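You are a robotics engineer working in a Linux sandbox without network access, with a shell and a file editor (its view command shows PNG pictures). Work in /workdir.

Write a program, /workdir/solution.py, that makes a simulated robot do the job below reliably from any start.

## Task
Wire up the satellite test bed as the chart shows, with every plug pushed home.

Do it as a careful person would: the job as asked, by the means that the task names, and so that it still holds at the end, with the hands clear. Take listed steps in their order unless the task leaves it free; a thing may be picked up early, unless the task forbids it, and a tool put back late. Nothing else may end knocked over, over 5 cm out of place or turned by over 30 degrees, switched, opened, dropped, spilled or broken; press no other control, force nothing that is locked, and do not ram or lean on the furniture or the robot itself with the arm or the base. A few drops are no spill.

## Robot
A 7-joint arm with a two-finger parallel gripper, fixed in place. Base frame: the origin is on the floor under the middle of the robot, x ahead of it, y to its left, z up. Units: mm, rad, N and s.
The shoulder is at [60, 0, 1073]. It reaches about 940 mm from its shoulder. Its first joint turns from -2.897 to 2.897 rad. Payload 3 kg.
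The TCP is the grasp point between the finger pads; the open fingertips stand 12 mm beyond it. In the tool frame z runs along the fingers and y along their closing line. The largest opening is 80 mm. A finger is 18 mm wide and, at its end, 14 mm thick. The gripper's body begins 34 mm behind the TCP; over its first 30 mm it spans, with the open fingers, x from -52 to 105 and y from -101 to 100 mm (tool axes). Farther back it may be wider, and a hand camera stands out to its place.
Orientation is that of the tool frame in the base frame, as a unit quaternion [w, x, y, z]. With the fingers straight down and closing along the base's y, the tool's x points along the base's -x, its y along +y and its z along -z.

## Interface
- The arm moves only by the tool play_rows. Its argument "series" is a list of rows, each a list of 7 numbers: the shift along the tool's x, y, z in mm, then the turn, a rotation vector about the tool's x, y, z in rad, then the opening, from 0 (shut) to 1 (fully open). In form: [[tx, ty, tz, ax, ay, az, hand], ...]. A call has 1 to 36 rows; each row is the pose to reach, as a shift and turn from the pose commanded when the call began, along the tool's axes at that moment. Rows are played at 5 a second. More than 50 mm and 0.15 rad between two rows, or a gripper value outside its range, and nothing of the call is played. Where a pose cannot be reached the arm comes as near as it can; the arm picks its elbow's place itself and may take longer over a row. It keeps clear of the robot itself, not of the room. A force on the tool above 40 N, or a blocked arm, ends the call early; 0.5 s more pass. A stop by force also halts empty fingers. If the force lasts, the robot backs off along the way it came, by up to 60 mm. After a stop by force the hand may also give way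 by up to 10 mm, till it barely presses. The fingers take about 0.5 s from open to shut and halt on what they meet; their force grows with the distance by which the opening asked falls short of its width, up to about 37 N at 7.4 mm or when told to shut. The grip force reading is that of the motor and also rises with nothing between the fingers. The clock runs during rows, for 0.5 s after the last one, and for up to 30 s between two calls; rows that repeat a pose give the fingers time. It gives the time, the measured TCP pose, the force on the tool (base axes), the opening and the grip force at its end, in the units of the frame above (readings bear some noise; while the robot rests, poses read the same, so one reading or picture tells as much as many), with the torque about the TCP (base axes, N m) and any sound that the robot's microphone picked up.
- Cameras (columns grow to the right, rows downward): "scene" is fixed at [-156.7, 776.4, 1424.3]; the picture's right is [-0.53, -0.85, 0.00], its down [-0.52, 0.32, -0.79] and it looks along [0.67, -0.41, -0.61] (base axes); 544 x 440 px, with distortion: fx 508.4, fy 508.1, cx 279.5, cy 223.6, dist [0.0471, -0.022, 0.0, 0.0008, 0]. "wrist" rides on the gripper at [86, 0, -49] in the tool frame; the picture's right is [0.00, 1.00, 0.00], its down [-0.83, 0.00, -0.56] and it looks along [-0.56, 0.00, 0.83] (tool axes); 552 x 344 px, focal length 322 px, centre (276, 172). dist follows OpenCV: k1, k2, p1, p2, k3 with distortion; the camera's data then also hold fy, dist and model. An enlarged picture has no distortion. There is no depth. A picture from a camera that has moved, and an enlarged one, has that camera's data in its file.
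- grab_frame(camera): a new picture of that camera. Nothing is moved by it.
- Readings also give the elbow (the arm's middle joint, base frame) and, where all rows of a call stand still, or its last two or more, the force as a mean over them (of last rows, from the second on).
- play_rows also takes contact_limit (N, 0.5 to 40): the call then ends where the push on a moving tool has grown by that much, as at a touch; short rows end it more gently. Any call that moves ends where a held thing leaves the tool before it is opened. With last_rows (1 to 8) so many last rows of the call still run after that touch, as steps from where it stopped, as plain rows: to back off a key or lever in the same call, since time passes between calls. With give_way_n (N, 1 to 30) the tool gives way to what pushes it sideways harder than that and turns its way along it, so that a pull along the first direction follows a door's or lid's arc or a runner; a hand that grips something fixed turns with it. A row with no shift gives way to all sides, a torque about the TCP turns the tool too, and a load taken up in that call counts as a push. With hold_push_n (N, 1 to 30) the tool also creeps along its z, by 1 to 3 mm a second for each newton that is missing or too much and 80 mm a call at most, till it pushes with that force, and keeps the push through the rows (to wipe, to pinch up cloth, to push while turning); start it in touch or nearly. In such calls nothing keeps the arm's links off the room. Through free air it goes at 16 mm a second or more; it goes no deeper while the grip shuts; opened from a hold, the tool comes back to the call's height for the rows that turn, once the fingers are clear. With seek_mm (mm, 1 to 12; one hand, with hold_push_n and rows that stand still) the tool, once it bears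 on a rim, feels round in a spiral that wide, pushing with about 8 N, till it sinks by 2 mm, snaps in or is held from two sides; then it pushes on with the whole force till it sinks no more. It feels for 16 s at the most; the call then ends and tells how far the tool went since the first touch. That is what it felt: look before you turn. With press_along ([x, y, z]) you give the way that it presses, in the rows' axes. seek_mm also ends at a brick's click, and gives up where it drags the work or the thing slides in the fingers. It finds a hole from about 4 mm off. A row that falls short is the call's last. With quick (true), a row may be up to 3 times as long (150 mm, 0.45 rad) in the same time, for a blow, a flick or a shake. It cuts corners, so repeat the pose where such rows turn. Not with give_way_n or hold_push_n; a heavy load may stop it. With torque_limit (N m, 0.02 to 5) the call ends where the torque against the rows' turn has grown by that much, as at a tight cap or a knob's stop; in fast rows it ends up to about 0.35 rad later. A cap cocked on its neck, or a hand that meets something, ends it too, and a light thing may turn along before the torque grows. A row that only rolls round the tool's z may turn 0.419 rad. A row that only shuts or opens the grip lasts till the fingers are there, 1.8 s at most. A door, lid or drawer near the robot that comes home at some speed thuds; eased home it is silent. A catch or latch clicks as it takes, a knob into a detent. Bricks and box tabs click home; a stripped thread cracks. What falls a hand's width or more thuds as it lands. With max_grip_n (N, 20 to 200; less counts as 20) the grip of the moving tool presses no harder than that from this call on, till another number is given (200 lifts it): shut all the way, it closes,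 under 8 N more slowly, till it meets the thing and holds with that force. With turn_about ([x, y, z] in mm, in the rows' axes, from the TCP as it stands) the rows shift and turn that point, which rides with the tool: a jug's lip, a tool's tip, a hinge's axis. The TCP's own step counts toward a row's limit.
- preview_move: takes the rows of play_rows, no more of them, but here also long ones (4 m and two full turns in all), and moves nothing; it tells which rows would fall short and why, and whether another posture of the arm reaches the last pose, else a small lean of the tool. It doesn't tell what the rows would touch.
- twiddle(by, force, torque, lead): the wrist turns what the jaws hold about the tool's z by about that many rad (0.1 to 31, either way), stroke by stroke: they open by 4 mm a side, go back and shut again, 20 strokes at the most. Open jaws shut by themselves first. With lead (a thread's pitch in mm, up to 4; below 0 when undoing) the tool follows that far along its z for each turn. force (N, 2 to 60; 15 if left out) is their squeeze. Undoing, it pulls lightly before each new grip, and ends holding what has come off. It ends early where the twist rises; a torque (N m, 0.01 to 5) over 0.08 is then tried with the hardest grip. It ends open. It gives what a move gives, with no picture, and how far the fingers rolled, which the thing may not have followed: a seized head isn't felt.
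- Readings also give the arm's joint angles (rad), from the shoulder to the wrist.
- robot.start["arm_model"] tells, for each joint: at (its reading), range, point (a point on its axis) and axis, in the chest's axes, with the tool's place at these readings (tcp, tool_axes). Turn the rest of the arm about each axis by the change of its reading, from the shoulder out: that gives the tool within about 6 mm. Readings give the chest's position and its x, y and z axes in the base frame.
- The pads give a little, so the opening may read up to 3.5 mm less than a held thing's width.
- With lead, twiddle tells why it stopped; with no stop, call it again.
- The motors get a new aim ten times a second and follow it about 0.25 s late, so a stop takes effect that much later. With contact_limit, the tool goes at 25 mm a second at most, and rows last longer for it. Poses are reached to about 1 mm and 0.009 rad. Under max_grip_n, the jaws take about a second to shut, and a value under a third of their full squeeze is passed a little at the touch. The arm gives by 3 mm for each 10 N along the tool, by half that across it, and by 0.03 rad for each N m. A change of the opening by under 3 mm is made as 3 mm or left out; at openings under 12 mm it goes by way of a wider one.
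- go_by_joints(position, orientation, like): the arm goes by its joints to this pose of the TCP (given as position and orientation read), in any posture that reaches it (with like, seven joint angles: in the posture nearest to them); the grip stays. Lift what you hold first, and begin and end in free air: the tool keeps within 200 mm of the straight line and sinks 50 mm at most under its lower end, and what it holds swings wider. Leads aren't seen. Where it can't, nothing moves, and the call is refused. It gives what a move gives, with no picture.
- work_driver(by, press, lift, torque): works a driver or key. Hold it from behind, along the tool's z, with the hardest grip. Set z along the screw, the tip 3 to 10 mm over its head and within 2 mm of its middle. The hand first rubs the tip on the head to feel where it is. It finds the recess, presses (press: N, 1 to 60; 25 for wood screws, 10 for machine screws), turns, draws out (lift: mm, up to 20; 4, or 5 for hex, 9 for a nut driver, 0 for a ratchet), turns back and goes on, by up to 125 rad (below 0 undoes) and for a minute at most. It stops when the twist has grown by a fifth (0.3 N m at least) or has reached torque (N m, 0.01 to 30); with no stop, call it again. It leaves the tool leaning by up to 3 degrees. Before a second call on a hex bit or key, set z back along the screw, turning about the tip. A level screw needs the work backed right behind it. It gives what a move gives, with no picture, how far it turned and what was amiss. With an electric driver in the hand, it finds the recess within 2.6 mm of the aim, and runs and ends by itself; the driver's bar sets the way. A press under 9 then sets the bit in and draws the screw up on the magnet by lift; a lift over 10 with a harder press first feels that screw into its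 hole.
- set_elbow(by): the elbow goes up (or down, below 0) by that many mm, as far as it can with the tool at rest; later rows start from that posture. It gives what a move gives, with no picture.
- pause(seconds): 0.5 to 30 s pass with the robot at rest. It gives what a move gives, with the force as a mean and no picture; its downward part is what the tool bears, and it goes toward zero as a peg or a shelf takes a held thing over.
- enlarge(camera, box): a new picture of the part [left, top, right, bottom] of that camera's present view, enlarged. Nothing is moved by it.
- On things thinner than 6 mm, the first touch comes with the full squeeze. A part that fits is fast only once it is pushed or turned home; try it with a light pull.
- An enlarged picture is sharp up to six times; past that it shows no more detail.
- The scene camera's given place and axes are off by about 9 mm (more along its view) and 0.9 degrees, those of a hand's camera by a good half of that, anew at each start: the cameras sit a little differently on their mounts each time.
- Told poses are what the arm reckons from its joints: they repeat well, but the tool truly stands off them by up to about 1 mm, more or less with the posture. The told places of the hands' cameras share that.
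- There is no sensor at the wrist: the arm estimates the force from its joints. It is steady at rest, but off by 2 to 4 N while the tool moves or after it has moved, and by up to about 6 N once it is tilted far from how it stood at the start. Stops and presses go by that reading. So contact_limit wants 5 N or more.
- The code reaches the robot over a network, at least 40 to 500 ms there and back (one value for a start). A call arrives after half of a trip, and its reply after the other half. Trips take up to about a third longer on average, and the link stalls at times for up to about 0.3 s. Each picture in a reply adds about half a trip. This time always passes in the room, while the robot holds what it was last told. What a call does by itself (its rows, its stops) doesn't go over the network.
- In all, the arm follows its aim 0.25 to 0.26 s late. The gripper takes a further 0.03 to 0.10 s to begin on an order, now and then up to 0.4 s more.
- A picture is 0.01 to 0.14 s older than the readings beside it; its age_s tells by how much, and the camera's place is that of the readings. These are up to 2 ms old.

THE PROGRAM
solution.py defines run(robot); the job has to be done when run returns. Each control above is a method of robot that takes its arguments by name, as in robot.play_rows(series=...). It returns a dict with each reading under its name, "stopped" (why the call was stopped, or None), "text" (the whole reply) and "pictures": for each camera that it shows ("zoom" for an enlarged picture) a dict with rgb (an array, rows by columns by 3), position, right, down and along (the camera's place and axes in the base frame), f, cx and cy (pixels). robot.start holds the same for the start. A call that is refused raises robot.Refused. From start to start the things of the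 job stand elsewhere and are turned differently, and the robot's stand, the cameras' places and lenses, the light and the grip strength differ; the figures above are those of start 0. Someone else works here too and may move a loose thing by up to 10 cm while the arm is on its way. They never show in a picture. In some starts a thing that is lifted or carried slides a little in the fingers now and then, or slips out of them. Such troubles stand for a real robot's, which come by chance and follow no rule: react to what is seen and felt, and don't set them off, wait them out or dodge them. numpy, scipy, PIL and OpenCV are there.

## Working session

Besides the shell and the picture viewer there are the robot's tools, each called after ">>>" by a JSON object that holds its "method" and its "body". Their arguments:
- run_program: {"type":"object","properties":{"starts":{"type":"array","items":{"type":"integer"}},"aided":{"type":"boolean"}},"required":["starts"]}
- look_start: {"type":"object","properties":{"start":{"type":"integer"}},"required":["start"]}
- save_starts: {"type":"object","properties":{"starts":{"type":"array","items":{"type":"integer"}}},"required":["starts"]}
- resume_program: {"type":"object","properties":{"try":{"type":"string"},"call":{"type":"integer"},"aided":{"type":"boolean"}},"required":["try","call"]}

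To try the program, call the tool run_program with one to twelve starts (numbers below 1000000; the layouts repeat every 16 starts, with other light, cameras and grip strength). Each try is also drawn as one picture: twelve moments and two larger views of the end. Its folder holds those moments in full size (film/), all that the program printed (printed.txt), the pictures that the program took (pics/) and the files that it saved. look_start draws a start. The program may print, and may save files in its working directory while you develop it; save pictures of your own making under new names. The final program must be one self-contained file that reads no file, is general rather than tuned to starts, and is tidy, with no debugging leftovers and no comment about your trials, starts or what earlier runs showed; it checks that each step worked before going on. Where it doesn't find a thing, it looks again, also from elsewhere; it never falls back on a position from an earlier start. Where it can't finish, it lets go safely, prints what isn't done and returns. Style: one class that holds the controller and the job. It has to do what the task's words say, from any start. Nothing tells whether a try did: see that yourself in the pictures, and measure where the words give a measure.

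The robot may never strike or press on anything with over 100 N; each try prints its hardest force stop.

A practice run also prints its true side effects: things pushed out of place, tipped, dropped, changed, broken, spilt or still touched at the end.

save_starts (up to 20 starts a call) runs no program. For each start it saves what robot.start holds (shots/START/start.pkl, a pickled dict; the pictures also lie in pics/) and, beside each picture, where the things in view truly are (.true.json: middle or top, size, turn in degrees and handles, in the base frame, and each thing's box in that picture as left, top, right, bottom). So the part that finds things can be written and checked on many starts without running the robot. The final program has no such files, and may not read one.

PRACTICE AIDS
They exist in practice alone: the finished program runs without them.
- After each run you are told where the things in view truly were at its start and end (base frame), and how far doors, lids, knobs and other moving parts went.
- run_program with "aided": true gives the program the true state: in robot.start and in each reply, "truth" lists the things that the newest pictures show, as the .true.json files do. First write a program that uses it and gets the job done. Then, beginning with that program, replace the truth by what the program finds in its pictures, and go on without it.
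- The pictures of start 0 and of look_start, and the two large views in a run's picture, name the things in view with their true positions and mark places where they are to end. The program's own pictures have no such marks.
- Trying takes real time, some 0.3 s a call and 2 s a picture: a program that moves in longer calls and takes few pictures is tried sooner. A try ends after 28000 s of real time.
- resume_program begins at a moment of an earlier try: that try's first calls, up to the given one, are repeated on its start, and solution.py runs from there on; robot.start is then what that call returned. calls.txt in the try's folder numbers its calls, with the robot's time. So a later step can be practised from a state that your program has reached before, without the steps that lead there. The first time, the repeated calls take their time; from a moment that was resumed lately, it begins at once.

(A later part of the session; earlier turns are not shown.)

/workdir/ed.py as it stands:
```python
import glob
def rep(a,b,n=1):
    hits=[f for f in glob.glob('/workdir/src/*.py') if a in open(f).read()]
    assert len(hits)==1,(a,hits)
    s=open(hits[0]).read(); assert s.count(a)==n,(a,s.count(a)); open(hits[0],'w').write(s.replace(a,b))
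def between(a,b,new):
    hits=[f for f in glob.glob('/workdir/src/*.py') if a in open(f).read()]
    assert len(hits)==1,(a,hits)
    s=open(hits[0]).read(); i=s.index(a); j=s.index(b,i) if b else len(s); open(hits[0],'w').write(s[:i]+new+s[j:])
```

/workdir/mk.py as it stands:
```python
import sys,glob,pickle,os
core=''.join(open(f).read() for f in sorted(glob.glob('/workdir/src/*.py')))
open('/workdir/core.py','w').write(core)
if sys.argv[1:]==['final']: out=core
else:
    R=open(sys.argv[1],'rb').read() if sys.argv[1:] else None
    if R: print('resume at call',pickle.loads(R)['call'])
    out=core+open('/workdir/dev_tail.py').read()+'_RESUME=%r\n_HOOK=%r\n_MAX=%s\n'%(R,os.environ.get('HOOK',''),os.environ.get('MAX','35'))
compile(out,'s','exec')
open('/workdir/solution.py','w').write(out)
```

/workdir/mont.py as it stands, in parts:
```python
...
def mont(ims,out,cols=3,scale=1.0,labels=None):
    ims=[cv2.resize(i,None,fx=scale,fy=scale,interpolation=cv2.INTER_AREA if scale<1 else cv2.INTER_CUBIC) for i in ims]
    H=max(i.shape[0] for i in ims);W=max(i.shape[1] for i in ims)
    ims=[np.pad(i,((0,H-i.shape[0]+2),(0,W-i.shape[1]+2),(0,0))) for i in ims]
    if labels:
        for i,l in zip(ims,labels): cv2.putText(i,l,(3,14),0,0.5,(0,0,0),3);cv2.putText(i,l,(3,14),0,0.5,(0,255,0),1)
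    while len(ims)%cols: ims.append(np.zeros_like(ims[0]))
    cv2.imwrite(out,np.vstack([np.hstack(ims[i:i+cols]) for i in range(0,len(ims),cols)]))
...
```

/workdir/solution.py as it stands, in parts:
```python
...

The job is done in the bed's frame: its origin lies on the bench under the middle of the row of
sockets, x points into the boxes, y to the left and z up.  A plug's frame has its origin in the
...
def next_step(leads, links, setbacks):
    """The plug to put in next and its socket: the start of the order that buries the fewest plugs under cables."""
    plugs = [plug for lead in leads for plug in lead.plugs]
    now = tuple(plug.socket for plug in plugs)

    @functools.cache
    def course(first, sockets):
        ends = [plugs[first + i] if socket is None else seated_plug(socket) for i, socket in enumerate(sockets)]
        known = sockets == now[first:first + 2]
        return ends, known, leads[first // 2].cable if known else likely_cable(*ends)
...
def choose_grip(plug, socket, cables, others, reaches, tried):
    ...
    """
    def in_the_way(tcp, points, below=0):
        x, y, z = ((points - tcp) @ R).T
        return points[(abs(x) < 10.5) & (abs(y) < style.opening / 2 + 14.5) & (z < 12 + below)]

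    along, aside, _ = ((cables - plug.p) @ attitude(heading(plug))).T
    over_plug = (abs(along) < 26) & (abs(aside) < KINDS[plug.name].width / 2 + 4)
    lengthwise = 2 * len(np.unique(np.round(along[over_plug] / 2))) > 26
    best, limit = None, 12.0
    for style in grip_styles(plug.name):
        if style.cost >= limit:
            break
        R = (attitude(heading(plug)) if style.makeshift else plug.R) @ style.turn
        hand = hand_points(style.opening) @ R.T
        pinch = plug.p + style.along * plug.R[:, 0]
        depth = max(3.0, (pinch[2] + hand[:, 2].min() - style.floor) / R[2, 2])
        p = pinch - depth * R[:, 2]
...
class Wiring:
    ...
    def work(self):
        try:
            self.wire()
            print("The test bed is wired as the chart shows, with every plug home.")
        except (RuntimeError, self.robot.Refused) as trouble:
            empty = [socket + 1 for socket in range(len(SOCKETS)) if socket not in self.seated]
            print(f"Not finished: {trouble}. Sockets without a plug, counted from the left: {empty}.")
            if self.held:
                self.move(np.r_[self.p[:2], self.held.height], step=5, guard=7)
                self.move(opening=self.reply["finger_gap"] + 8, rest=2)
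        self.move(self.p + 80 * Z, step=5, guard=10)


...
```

View /workdir/v/a.png

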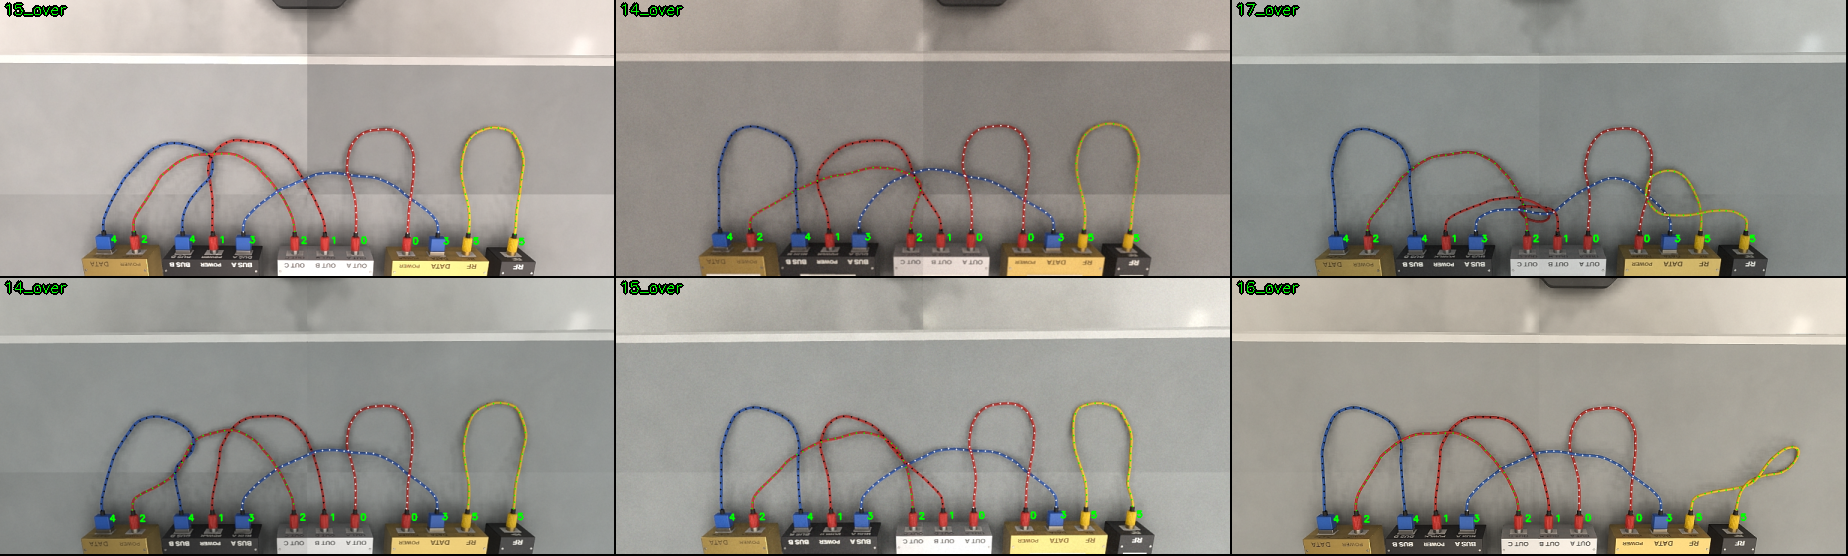

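```bash
cd /workdir && python - <<'E'
from ed import *
rep("best, limit = None, 12.0","best, limit = None, np.inf")
rep("except (RuntimeError, self.robot.Refused) as trouble:","except (RuntimeError, ValueError, self.robot.Refused) as trouble:")
rep('''The job is done in the bed's frame:''','''The hand's camera finds the sockets, reads the chart and follows each cable.  The plugs then go in
one by one, with a new look at the bench before each; a plug that lies under a cable is first moved
into the open.  At the end each plug is checked, and pressed on if it stands out.

The job is done in the bed's frame:''')
rep('''    """The plug to put in next and its socket: the start of the order that buries the fewest plugs under cables."""''',
    '''    """The plug to put in next and its socket: the start of the order that buries and drags the fewest plugs."""''')
E
python mk.py final; awk 'length>120' solution.py; wc -l solution.py; grep -n -i "open(\|imwrite\|pickle\|truth\|debug\|print(" solution.py; python - <<'E'
import ast,re
s=open('/workdir/solution.py').read(); t=ast.parse(s)
names=[n.name for n in ast.walk(t) if isinstance(n,ast.FunctionDef)]+[x.id for n in t.body if isinstance(n,ast.Assign) for g in n.targets for x in ast.walk(g) if isinstance(x,ast.Name)]
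print('unused',[n for n in names if len(re.findall(r'\b'+n+r'\b',s))<2])
for f in ast.walk(t):
    if isinstance(f,ast.FunctionDef):
        st={n.id for n in ast.walk(f) if isinstance(n,ast.Name) and isinstance(n.ctx,ast.Store)}|{a.arg for a in f.args.args}
        ld={n.id for n in ast.walk(f) if isinstance(n,ast.Name) and isinstance(n.ctx,ast.Load)}
        if st-ld-{'_','self'}: print(f.name,st-ld)
E
sed -n '/def note_boot/,/def withdraw/p;/    def take/,/def carry/p;/    def connect/,$p' solution.py
```

```text
1295 solution.py
1284:            print("The test bed is wired as the chart shows, with every plug home.")
1287:            print(f"Not finished: {trouble}. Sockets without a plug, counted from the left: {empty}.")
unused ['__init__']
    def note_boot(self):
        """Note how the boot of a plug just taken looks; False if it is hidden, unless that keeps happening."""
        held, boot = self.held, self.held_boot()
        self.hidden[held.name] = self.hidden[held.name] + 1 if boot is None else 0
        if boot is None:
            held.boot = BOOT_FOOT
            return self.hidden[held.name] > 2
        held.boot = np.clip(boot, BOOT_FOOT - 0.8, BOOT_FOOT + 0.8)
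        self.aside.append(held.p[1] + boot[1])
        held.p[1] = self.midline
        return True

    def withdraw(self):
    def take(self, plug, grip, cables):
        """Grip a lying plug and draw its pin out from under any cable; False if the fingers didn't get it."""
        if not self.close_on(plug, grip):
            return False
        alone = not grip.fouled and self.reply["finger_gap"] < KINDS[plug.name].width + 1
        if alone and not grip.makeshift:
            self.shut(FULL_GRIP)
        centre, axis = (plug.p - self.p) @ self.R, plug.R[:, 0] @ self.R
        self.held = Record(name=plug.name, p=np.array([centre[0], self.midline, centre[2]]),
                           R=facing(0, np.arctan2(axis[2], -axis[0])).T, height=self.p[2] - max(0, plug.p[2] - REST))
        self.held.sound = alone and not grip.makeshift and self.gap_fits() and self.note_boot()
        along, aside, up = ((cables - plug.p) @ plug.R).T
        tip = COLLAR + KINDS[plug.name].pin
        pushed_forward = (grip.p - grip.entry) @ plug.R[:, 0] > 5
        across_pin = (abs(aside) < 8) & (up > 0) & (along < tip + 3) & (along > (-BOOT if pushed_forward else 5))
        if alone and across_pin.any():
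            self.move(self.p + 3 * Z - (tip - 4) * direction(heading(plug)), step=5, guard=8)
        return True

    def carry(self, p, R):
    def connect(self, plug, socket):
        """One attempt at bringing a lying plug into its socket, or at least into the open."""
        exact, cables = self.inspect(plug)
        if exact and socket_holding(exact) is not None:
            self.secure(socket_holding(exact))
            return
        setting = self.others(plug), self.reaches, [past.grip for past in self.tried_on(plug) if past.grip]
        hold = tow = topple = None
        on_its_side = exact and abs(lean(exact)) > 0.8
        if exact:
            hold = choose_grip(exact, socket, cables, *setting)
        if on_its_side and all(past.grip.opening for past in self.failed[-2:] if past.grip):
            topple = choose_topple(exact, cables, *setting)
        if exact or self.tried_on(plug):
            tow = choose_tow(exact or plug, self.lead_of(plug).cable, self.clutter(plug), *setting)
        grip = min(filter(None, (hold, tow, topple)), key=lambda option: option.cost, default=None)
        self.failed.append(Record(p=plug.p, grip=grip))
        if grip is None:
            return
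        if grip is tow:
            self.tow(exact or plug, grip)
        elif grip is topple:
            self.close_on(exact, grip)
        elif self.take(exact, grip, cables):
            R = self.held.R.T
            if self.held.sound and self.carry(SOCKETS[socket] - R @ self.held.p, R) and self.insert(socket):
                self.let_go(KINDS[plug.name].width + 8)
                self.failed.pop()
                plug.p = seated_plug(socket).p
                self.secure(socket)
            else:
                self.put_down(plug, seated_plug(socket) if on_its_side and not grip.fouled else None)

    def unplug(self, plug):
        """Pull a plug out of its socket and lay it down."""
        exact, cables = self.inspect(plug)
        grip = exact and choose_grip(plug, plug.socket, cables, self.others(plug), self.reaches, [])
        if grip and self.take(plug, grip, cables):
            self.shut(FULL_GRIP)
            if self.move(self.p - 25 * X, step=2):
                self.seated.discard(plug.socket)
                self.put_down(plug)
            else:
                self.let_go(grip.opening)

    # ------------------------------------------------------------ the job

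    def wire(self):
        self.survey()
        self.read_links()
        for _ in range(50):
            self.look_over()
            miswired = [plug for lead in self.leads for plug, mate in itertools.permutations(lead.plugs)
                        if at_odds(plug, mate, self.links, self.seated)]
            if miswired:
                self.unplug(miswired[0])
            elif len(self.seated) < len(SOCKETS):
                self.connect(*next_step(self.leads, self.links, lambda plug: len(self.tried_on(plug))))
            else:
                loose = [socket + 1 for socket in range(len(SOCKETS)) if not self.secure(socket)]
                if not loose:
                    return
                if len(self.seated) == len(SOCKETS):
                    raise RuntimeError(f"the plugs in sockets {loose} may not be home")
        raise RuntimeError("too many attempts failed")

    def work(self):
        try:
            self.wire()
            print("The test bed is wired as the chart shows, with every plug home.")
        except (RuntimeError, ValueError, self.robot.Refused) as trouble:
            empty = [socket + 1 for socket in range(len(SOCKETS)) if socket not in self.seated]
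            print(f"Not finished: {trouble}. Sockets without a plug, counted from the left: {empty}.")
            if self.held:
                self.move(np.r_[self.p[:2], self.held.height], step=5, guard=7)
                self.move(opening=self.reply["finger_gap"] + 8, rest=2)
        self.move(self.p + 80 * Z, step=5, guard=10)


def run(robot):
    Wiring(robot).work()
```

```bash
cd /workdir && python mk.py final && wc -l solution.py && python -c "import solution" && ls runs | tail -8
```

```text
1295 solution.py
023_start65
023_start77
024_start46
024_start48
024_start56
024_start81
024_start85
024_start93
```

>>> {"method": "run_program", "body": {"starts": [99,102,103,105,107,108]}}

```text
start 99: the program ran to its end; ended at 1124 s after 638 calls; force stops 0; side effects: none; picture: runs/025_start99/film.png
truly, at the start (base frame, mm): yellow coax lead middle [601.0, 19.0, 748.0]; yellow coax plug middle [692.0, 101.0, 747.0], turned -63.0 degrees; yellow coax plug middle [719.0, 48.0, 747.0], turned -63.0 degrees; red power lead middle [514.0, 252.0, 743.0]; red power plug middle [635.0, 249.0, 747.0], turned -106.0 degrees; red power plug middle [618.0, 191.0, 747.0], turned -106.0 degrees; red power lead middle [619.0, -196.0, 743.0]; red power plug middle [735.0, -164.0, 747.0], turned -88.0 degrees; red power plug middle [737.0, -224.0, 747.0], turned -89.0 degrees; red power lead middle [504.0, -246.0, 744.0]; red power plug middle [624.0, -267.0, 747.0], turned -113.0 degrees; red power plug middle [601.0, -313.0, 747.0], turned -112.0 degrees; blue data lead middle [534.0, 2.0, 743.0]; blue data plug middle [655.0, -5.0, 747.0], turned -108.0 degrees; blue data plug middle [636.0, -62.0, 747.0], turned -108.0 degrees; blue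 data lead middle [466.0, -412.0, 741.0]
truly, at the end (base frame, mm): yellow coax lead middle [669.0, 143.0, 763.0]; yellow coax plug middle [753.0, 240.0, 770.0], turned -90.0 degrees; yellow coax plug middle [753.0, 165.0, 770.0], turned -90.0 degrees; red power lead middle [635.0, 21.0, 753.0]; red power plug middle [751.0, 65.0, 770.0], turned -90.0 degrees; red power plug middle [751.0, -20.0, 770.0], turned -90.0 degrees; red power lead middle [639.0, -162.0, 752.0]; red power plug middle [751.0, -70.0, 770.0], turned -90.0 degrees; red power plug middle [751.0, -255.0, 770.0], turned -90.0 degrees; red power lead middle [666.0, -250.0, 773.0]; red power plug middle [750.0, -121.0, 769.0], turned -88.0 degrees; red power plug middle [750.0, -384.0, 770.0], turned -93.0 degrees; blue data lead middle [667.0, -44.0, 756.0]; blue data plug middle [750.0, 115.0, 770.0], turned -89.0 degrees; blue data plug middle [750.0, -205.0, 770.0], turned -91.0 degrees; blue data lead middle [635.0, -373.0, 753.0]
The test bed is wired as the chart shows, with every plug home.

start 102: the program ran to its end; ended at 1000 s after 593 calls; force stops 0; side effects: none; picture: runs/025_start102/film.png
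truly, at the start (base frame, mm): yellow coax lead middle [414.0, 458.0, 743.0]; yellow coax plug middle [428.0, 578.0, 747.0], turned -21.0 degrees; yellow coax plug middle [483.0, 562.0, 747.0], turned -23.0 degrees; red power lead middle [248.0, 466.0, 743.0]; red power plug middle [328.0, 558.0, 747.0], turned -55.0 degrees; red power plug middle [362.0, 509.0, 747.0], turned -55.0 degrees; red power lead middle [493.0, 236.0, 743.0]; red power plug middle [552.0, 330.0, 747.0], turned -45.0 degrees; red power plug middle [598.0, 309.0, 747.0], turned -48.0 degrees; red power lead middle [598.0, 201.0, 743.0]; red power plug middle [689.0, 282.0, 747.0], turned -63.0 degrees; red power plug middle [716.0, 228.0, 747.0], turned -63.0 degrees; blue data lead middle [471.0, 359.0, 743.0]; blue data plug middle [521.0, 460.0, 747.0], turned -38.0 degrees; blue data plug middle [572.0, 437.0, 747.0], turned -50.0 degrees; blue data lead middle [655.0, 37.0, 743.0]
truly, at the end (base frame, mm): yellow coax lead middle [305.0, 592.0, 755.0]; yellow coax plug middle [363.0, 702.0, 770.0], turned -45.0 degrees; yellow coax plug middle [416.0, 649.0, 770.0], turned -45.0 degrees; red power lead middle [436.0, 462.0, 754.0]; red power plug middle [485.0, 577.0, 770.0], turned -45.0 degrees; red power plug middle [545.0, 517.0, 770.0], turned -45.0 degrees; red power lead middle [567.0, 336.0, 753.0]; red power plug middle [580.0, 481.0, 770.0], turned -45.0 degrees; red power plug middle [711.0, 351.0, 770.0], turned -45.0 degrees; red power lead middle [638.0, 282.0, 755.0]; red power plug middle [616.0, 446.0, 770.0], turned -45.0 degrees; red power plug middle [803.0, 259.0, 770.0], turned -45.0 degrees; blue data lead middle [504.0, 440.0, 753.0]; blue data plug middle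 [449.0, 612.0, 770.0], turned -44.0 degrees; blue data plug middle [676.0, 386.0, 770.0], turned -45.0 degrees; blue data lead middle [709.0, 189.0, 754.0]
The test bed is wired as the chart shows, with every plug home.

start 103: the program ran to its end; ended at 978 s after 603 calls; force stops 0; side effects: none; picture: runs/025_start103/film.png
truly, at the start (base frame, mm): yellow coax lead middle [207.0, 482.0, 743.0]; yellow coax plug middle [289.0, 574.0, 747.0], turned -56.0 degrees; yellow coax plug middle [323.0, 525.0, 747.0], turned -56.0 degrees; red power lead middle [108.0, 700.0, 743.0]; red power plug middle [219.0, 747.0, 747.0], turned -81.0 degrees; red power plug middle [228.0, 688.0, 747.0], turned -81.0 degrees; red power lead middle [523.0, 322.0, 743.0]; red power plug middle [529.0, 443.0, 747.0], turned -17.0 degrees; red power plug middle [587.0, 425.0, 747.0], turned -17.0 degrees; red power lead middle [549.0, 185.0, 743.0]; red power plug middle [553.0, 306.0, 747.0], turned -16.0 degrees; red power plug middle [611.0, 289.0, 747.0], turned -16.0 degrees; blue data lead middle [366.0, 533.0, 743.0]; blue data plug middle [388.0, 658.0, 747.0], turned -57.0 degrees; blue data plug middle [420.0, 607.0, 747.0], turned -57.0 degrees; blue data lead middle [603.0, 226.0, 747.0]
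truly, at the end (base frame, mm): yellow coax lead middle [231.0, 666.0, 754.0]; yellow coax plug middle [292.0, 773.0, 770.0], turned -45.0 degrees; yellow coax plug middle [345.0, 720.0, 770.0], turned -45.0 degrees; red power lead middle [364.0, 533.0, 754.0]; red power plug middle [414.0, 648.0, 770.0], turned -45.0 degrees; red power plug middle [474.0, 588.0, 770.0], turned -45.0 degrees; red power lead middle [498.0, 406.0, 753.0]; red power plug middle [510.0, 552.0, 770.0], turned -45.0 degrees; red power plug middle [640.0, 421.0, 770.0], turned -45.0 degrees; red power lead middle [568.0, 352.0, 756.0]; red power plug middle [545.0, 517.0, 770.0], turned -45.0 degrees; red power plug middle [732.0, 330.0, 770.0], turned -45.0 degrees; blue data lead middle [438.0, 508.0, 758.0]; blue data plug middle [378.0, 683.0, 770.0], turned -45.0 degrees; blue data plug middle [605.0, 457.0, 770.0], turned -45.0 degrees; blue data lead middle [640.0, 259.0, 758.0]
The test bed is wired as the chart shows, with every plug home.

start 105: the program ran to its end; ended at 891 s after 572 calls; force stops 0; side effects: none; picture: runs/025_start105/film.png
truly, at the start (base frame, mm): yellow coax lead middle [535.0, 139.0, 745.0]; yellow coax plug middle [649.0, 192.0, 747.0], turned -77.0 degrees; yellow coax plug middle [657.0, 135.0, 747.0], turned -84.0 degrees; red power lead middle [507.0, 256.0, 743.0]; red power plug middle [615.0, 310.0, 747.0], turned -78.0 degrees; red power plug middle [628.0, 252.0, 747.0], turned -78.0 degrees; red power lead middle [518.0, -145.0, 743.0]; red power plug middle [635.0, -112.0, 747.0], turned -89.0 degrees; red power plug middle [636.0, -172.0, 747.0], turned -89.0 degrees; red power lead middle [565.0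, -307.0, 743.0]; red power plug middle [648.0, -219.0, 747.0], turned -58.0 degrees; red power plug middle [680.0, -269.0, 747.0], turned -58.0 degrees; blue data lead middle [547.0, 103.0, 743.0]; blue data plug middle [665.0, 79.0, 747.0], turned -115.0 degrees; blue data plug middle [639.0, 25.0, 747.0], turned -114.0 degrees; blue data lead middle [440.0, -374.0, 743.0]
truly, at the end (base frame, mm): yellow coax lead middle [604.0, 203.0, 766.0]; yellow coax plug middle [703.0, 290.0, 770.0], turned -90.0 degrees; yellow coax plug middle [703.0, 215.0, 770.0], turned -90.0 degrees; red power lead middle [595.0, 107.0, 764.0]; red power plug middle [701.0, 115.0, 770.0], turned -90.0 degrees; red power plug middle [701.0, 30.0, 770.0], turned -90.0 degrees; red power lead middle [589.0, -110.0, 752.0]; red power plug middle [701.0, -20.0, 770.0], turned -90.0 degrees; red power plug middle [701.0, -205.0, 770.0], turned -90.0 degrees; red power lead middle [601.0, -206.0, 754.0]; red power plug middle [701.0, -70.0, 770.0], turned -89.0 degrees; red power plug middle [701.0, -335.0, 770.0], turned -90.0 degrees; blue data lead middle [617.0, 4.0, 756.0]; blue data plug middle [700.0, 165.0, 770.0], turned -90.0 degrees; blue data plug middle [700.0, -155.0, 770.0], turned -90.0 degrees; blue data lead middle [585.0, -322.0, 754.0]
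The test bed is wired as the chart shows, with every plug home.

start 107: the program ran to its end; ended at 1055 s after 562 calls; force stops 0; side effects: none; picture: runs/025_start107/film.png
truly, at the start (base frame, mm): yellow coax lead middle [226.0, 431.0, 743.0]; yellow coax plug middle [310.0, 521.0, 747.0], turned -57.0 degrees; yellow coax plug middle [343.0, 471.0, 747.0], turned -57.0 degrees; red power lead middle [214.0, 557.0, 743.0]; red power plug middle [270.0, 664.0, 747.0], turned -42.0 degrees; red power plug middle [315.0, 624.0, 747.0], turned -42.0 degrees; red power lead middle [461.0, 285.0, 743.0]; red power plug middle [491.0, 399.0, 747.0], turned -30.0 degrees; red power plug middle [545.0, 375.0, 747.0], turned -25.0 degrees; red power lead middle [531.0, 163.0, 743.0]; red power plug middle [567.0, 265.0, 747.0], turned -35.0 degrees; red power plug middle [622.0, 257.0, 747.0], turned -37.0 degrees; blue data lead middle [365.0, 372.0, 743.0]; blue data plug middle [419.0, 480.0, 747.0], turned -41.0 degrees; blue data plug middle [464.0, 441.0, 747.0], turned -41.0 degrees; blue data lead middle [728.0, 81.0, 743.0]
truly, at the end (base frame, mm): yellow coax lead middle [265.0, 607.0, 762.0]; yellow coax plug middle [292.0, 702.0, 770.0], turned -45.0 degrees; yellow coax plug middle [345.0, 649.0, 770.0], turned -45.0 degrees; red power lead middle [350.0, 528.0, 761.0]; red power plug middle [474.0, 517.0, 770.0], turned -45.0 degrees; red power plug middle [414.0, 577.0, 770.0], turned -45.0 degrees; red power lead middle [495.0, 338.0, 752.0]; red power plug middle [510.0, 481.0, 770.0], turned -45.0 degrees; red power plug middle [640.0, 351.0, 770.0], turned -46.0 degrees; red power lead middle [567.0, 282.0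, 755.0]; red power plug middle [545.0, 446.0, 770.0], turned -45.0 degrees; red power plug middle [732.0, 259.0, 770.0], turned -46.0 degrees; blue data lead middle [436.0, 436.0, 759.0]; blue data plug middle [378.0, 612.0, 770.0], turned -45.0 degrees; blue data plug middle [605.0, 386.0, 770.0], turned -46.0 degrees; blue data lead middle [638.0, 189.0, 754.0]
The test bed is wired as the chart shows, with every plug home.

start 108: the program ran to its end; ended at 922 s after 580 calls; force stops 0; side effects: none; picture: runs/025_start108/film.png
truly, at the start (base frame, mm): yellow coax lead middle [423.0, 447.0, 743.0]; yellow coax plug middle [433.0, 570.0, 747.0], turned -19.0 degrees; yellow coax plug middle [490.0, 551.0, 747.0], turned -19.0 degrees; red power lead middle [255.0, 643.0, 743.0]; red power plug middle [364.0, 694.0, 747.0], turned -79.0 degrees; red power plug middle [376.0, 636.0, 747.0], turned -79.0 degrees; red power lead middle [594.0, 247.0, 743.0]; red power plug middle [641.0, 358.0, 747.0], turned -37.0 degrees; red power plug middle [688.0, 322.0, 747.0], turned -37.0 degrees; red power lead middle [720.0, 154.0, 748.0]; red power plug middle [758.0, 269.0, 747.0], turned -35.0 degrees; red power plug middle [807.0, 235.0, 747.0], turned -35.0 degrees; blue data lead middle [468.0, 288.0, 743.0]; blue data plug middle [491.0, 406.0, 747.0], turned -25.0 degrees; blue data plug middle [546.0, 380.0, 747.0], turned -25.0 degrees; blue data lead middle [673.0, 55.0, 743.0]
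truly, at the end (base frame, mm): yellow coax lead middle [384.0, 536.0, 755.0]; yellow coax plug middle [398.0, 667.0, 770.0], turned -45.0 degrees; yellow coax plug middle [451.0, 614.0, 770.0], turned -45.0 degrees; red power lead middle [461.0, 437.0, 753.0]; red power plug middle [520.0, 541.0, 770.0], turned -45.0 degrees; red power plug middle [580.0, 481.0, 770.0], turned -45.0 degrees; red power lead middle [602.0, 301.0, 752.0]; red power plug middle [616.0, 446.0, 770.0], turned -45.0 degrees; red power plug middle [746.0, 315.0, 770.0], turned -45.0 degrees; red power lead middle [676.0, 244.0, 756.0]; red power plug middle [651.0, 411.0, 770.0], turned -45.0 degrees; red power plug middle [838.0, 223.0, 770.0], turned -46.0 degrees; blue data lead middle [539.0, 403.0, 759.0]; blue data plug middle [485.0, 577.0, 770.0], turned -44.0 degrees; blue data plug middle [711.0, 350.0, 770.0], turned -45.0 degrees; blue data lead middle [744.0, 154.0, 754.0]
The test bed is wired as the chart shows, with every plug home.
```

```bash
cd /workdir && ls runs/025_start99 runs/025_start99/film && ls runs/025_start99/pics | tail -8 && cat mont.py
```

```text
runs/025_start99:
calls.txt
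film
film.png
pics
printed.txt
solution.py

runs/025_start99/film:
00_0s.png
01_41s.png
02_65s.png
03_113s.png
04_187s.png
05_270s.png
06_341s.png
07_475s.png
08_660s.png
09_873s.png
10_971s.png
11_1124s.png
684_zoom.json
684_zoom.png
686_zoom.json
686_zoom.png
688_zoom.json
688_zoom.png
690_zoom.json
690_zoom.png
import sys,cv2,numpy as np
def mont(ims,out,cols=3,scale=1.0,labels=None):
    ims=[cv2.resize(i,None,fx=scale,fy=scale,interpolation=cv2.INTER_AREA if scale<1 else cv2.INTER_CUBIC) for i in ims]
    H=max(i.shape[0] for i in ims);W=max(i.shape[1] for i in ims)
    ims=[np.pad(i,((0,H-i.shape[0]+2),(0,W-i.shape[1]+2),(0,0))) for i in ims]
    if labels:
        for i,l in zip(ims,labels): cv2.putText(i,l,(3,14),0,0.5,(0,0,0),3);cv2.putText(i,l,(3,14),0,0.5,(0,255,0),1)
    while len(ims)%cols: ims.append(np.zeros_like(ims[0]))
    cv2.imwrite(out,np.vstack([np.hstack(ims[i:i+cols]) for i in range(0,len(ims),cols)]))
if __name__=='__main__':
    out,cols,scale=sys.argv[1],int(sys.argv[2]),float(sys.argv[3]); fs=sys.argv[4:]
    mont([cv2.imread(f) for f in fs],out,cols,scale,[f.split('/')[-1][:-4] for f in fs])
```

View /workdir/runs/025_start99/film.png

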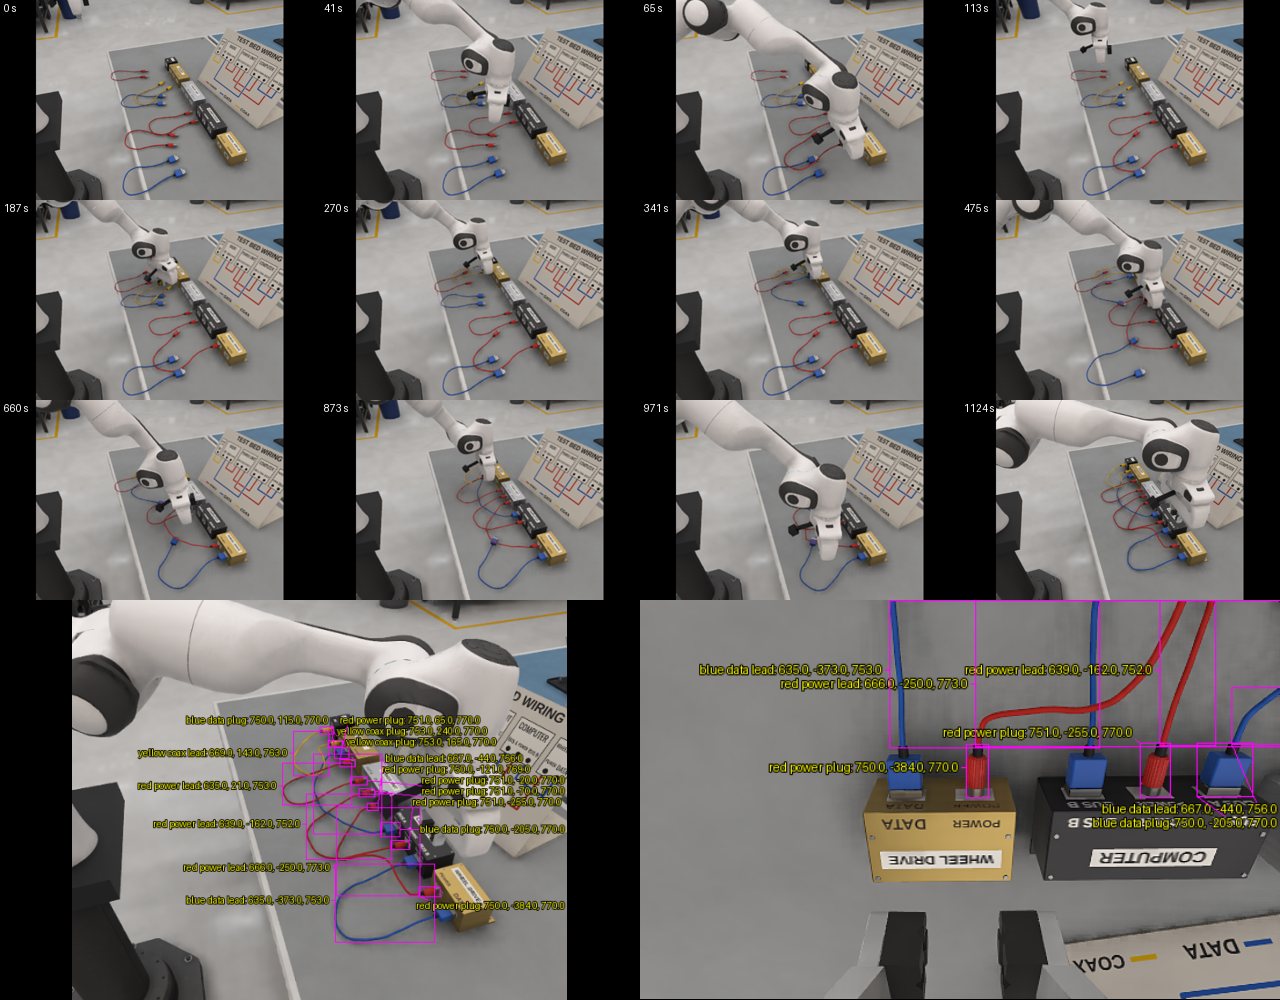

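```bash
cd /workdir && cat > ends.py <<'E'
import sys,cv2,glob
from mont import mont
ds=sys.argv[2:]
ims=[cv2.imread(d+'/film.png')[600:,640:] for d in ds]
mont(ims,sys.argv[1],2,1.0,[d.split('/')[-1] for d in ds])
E
python ends.py /tmp/e.png runs/025_start10*; cat runs/025_*/printed.txt; grep -il "thud" runs/025_*/calls.txt
```

```text
The test bed is wired as the chart shows, with every plug home.
The test bed is wired as the chart shows, with every plug home.
The test bed is wired as the chart shows, with every plug home.
The test bed is wired as the chart shows, with every plug home.
The test bed is wired as the chart shows, with every plug home.
The test bed is wired as the chart shows, with every plug home.
```

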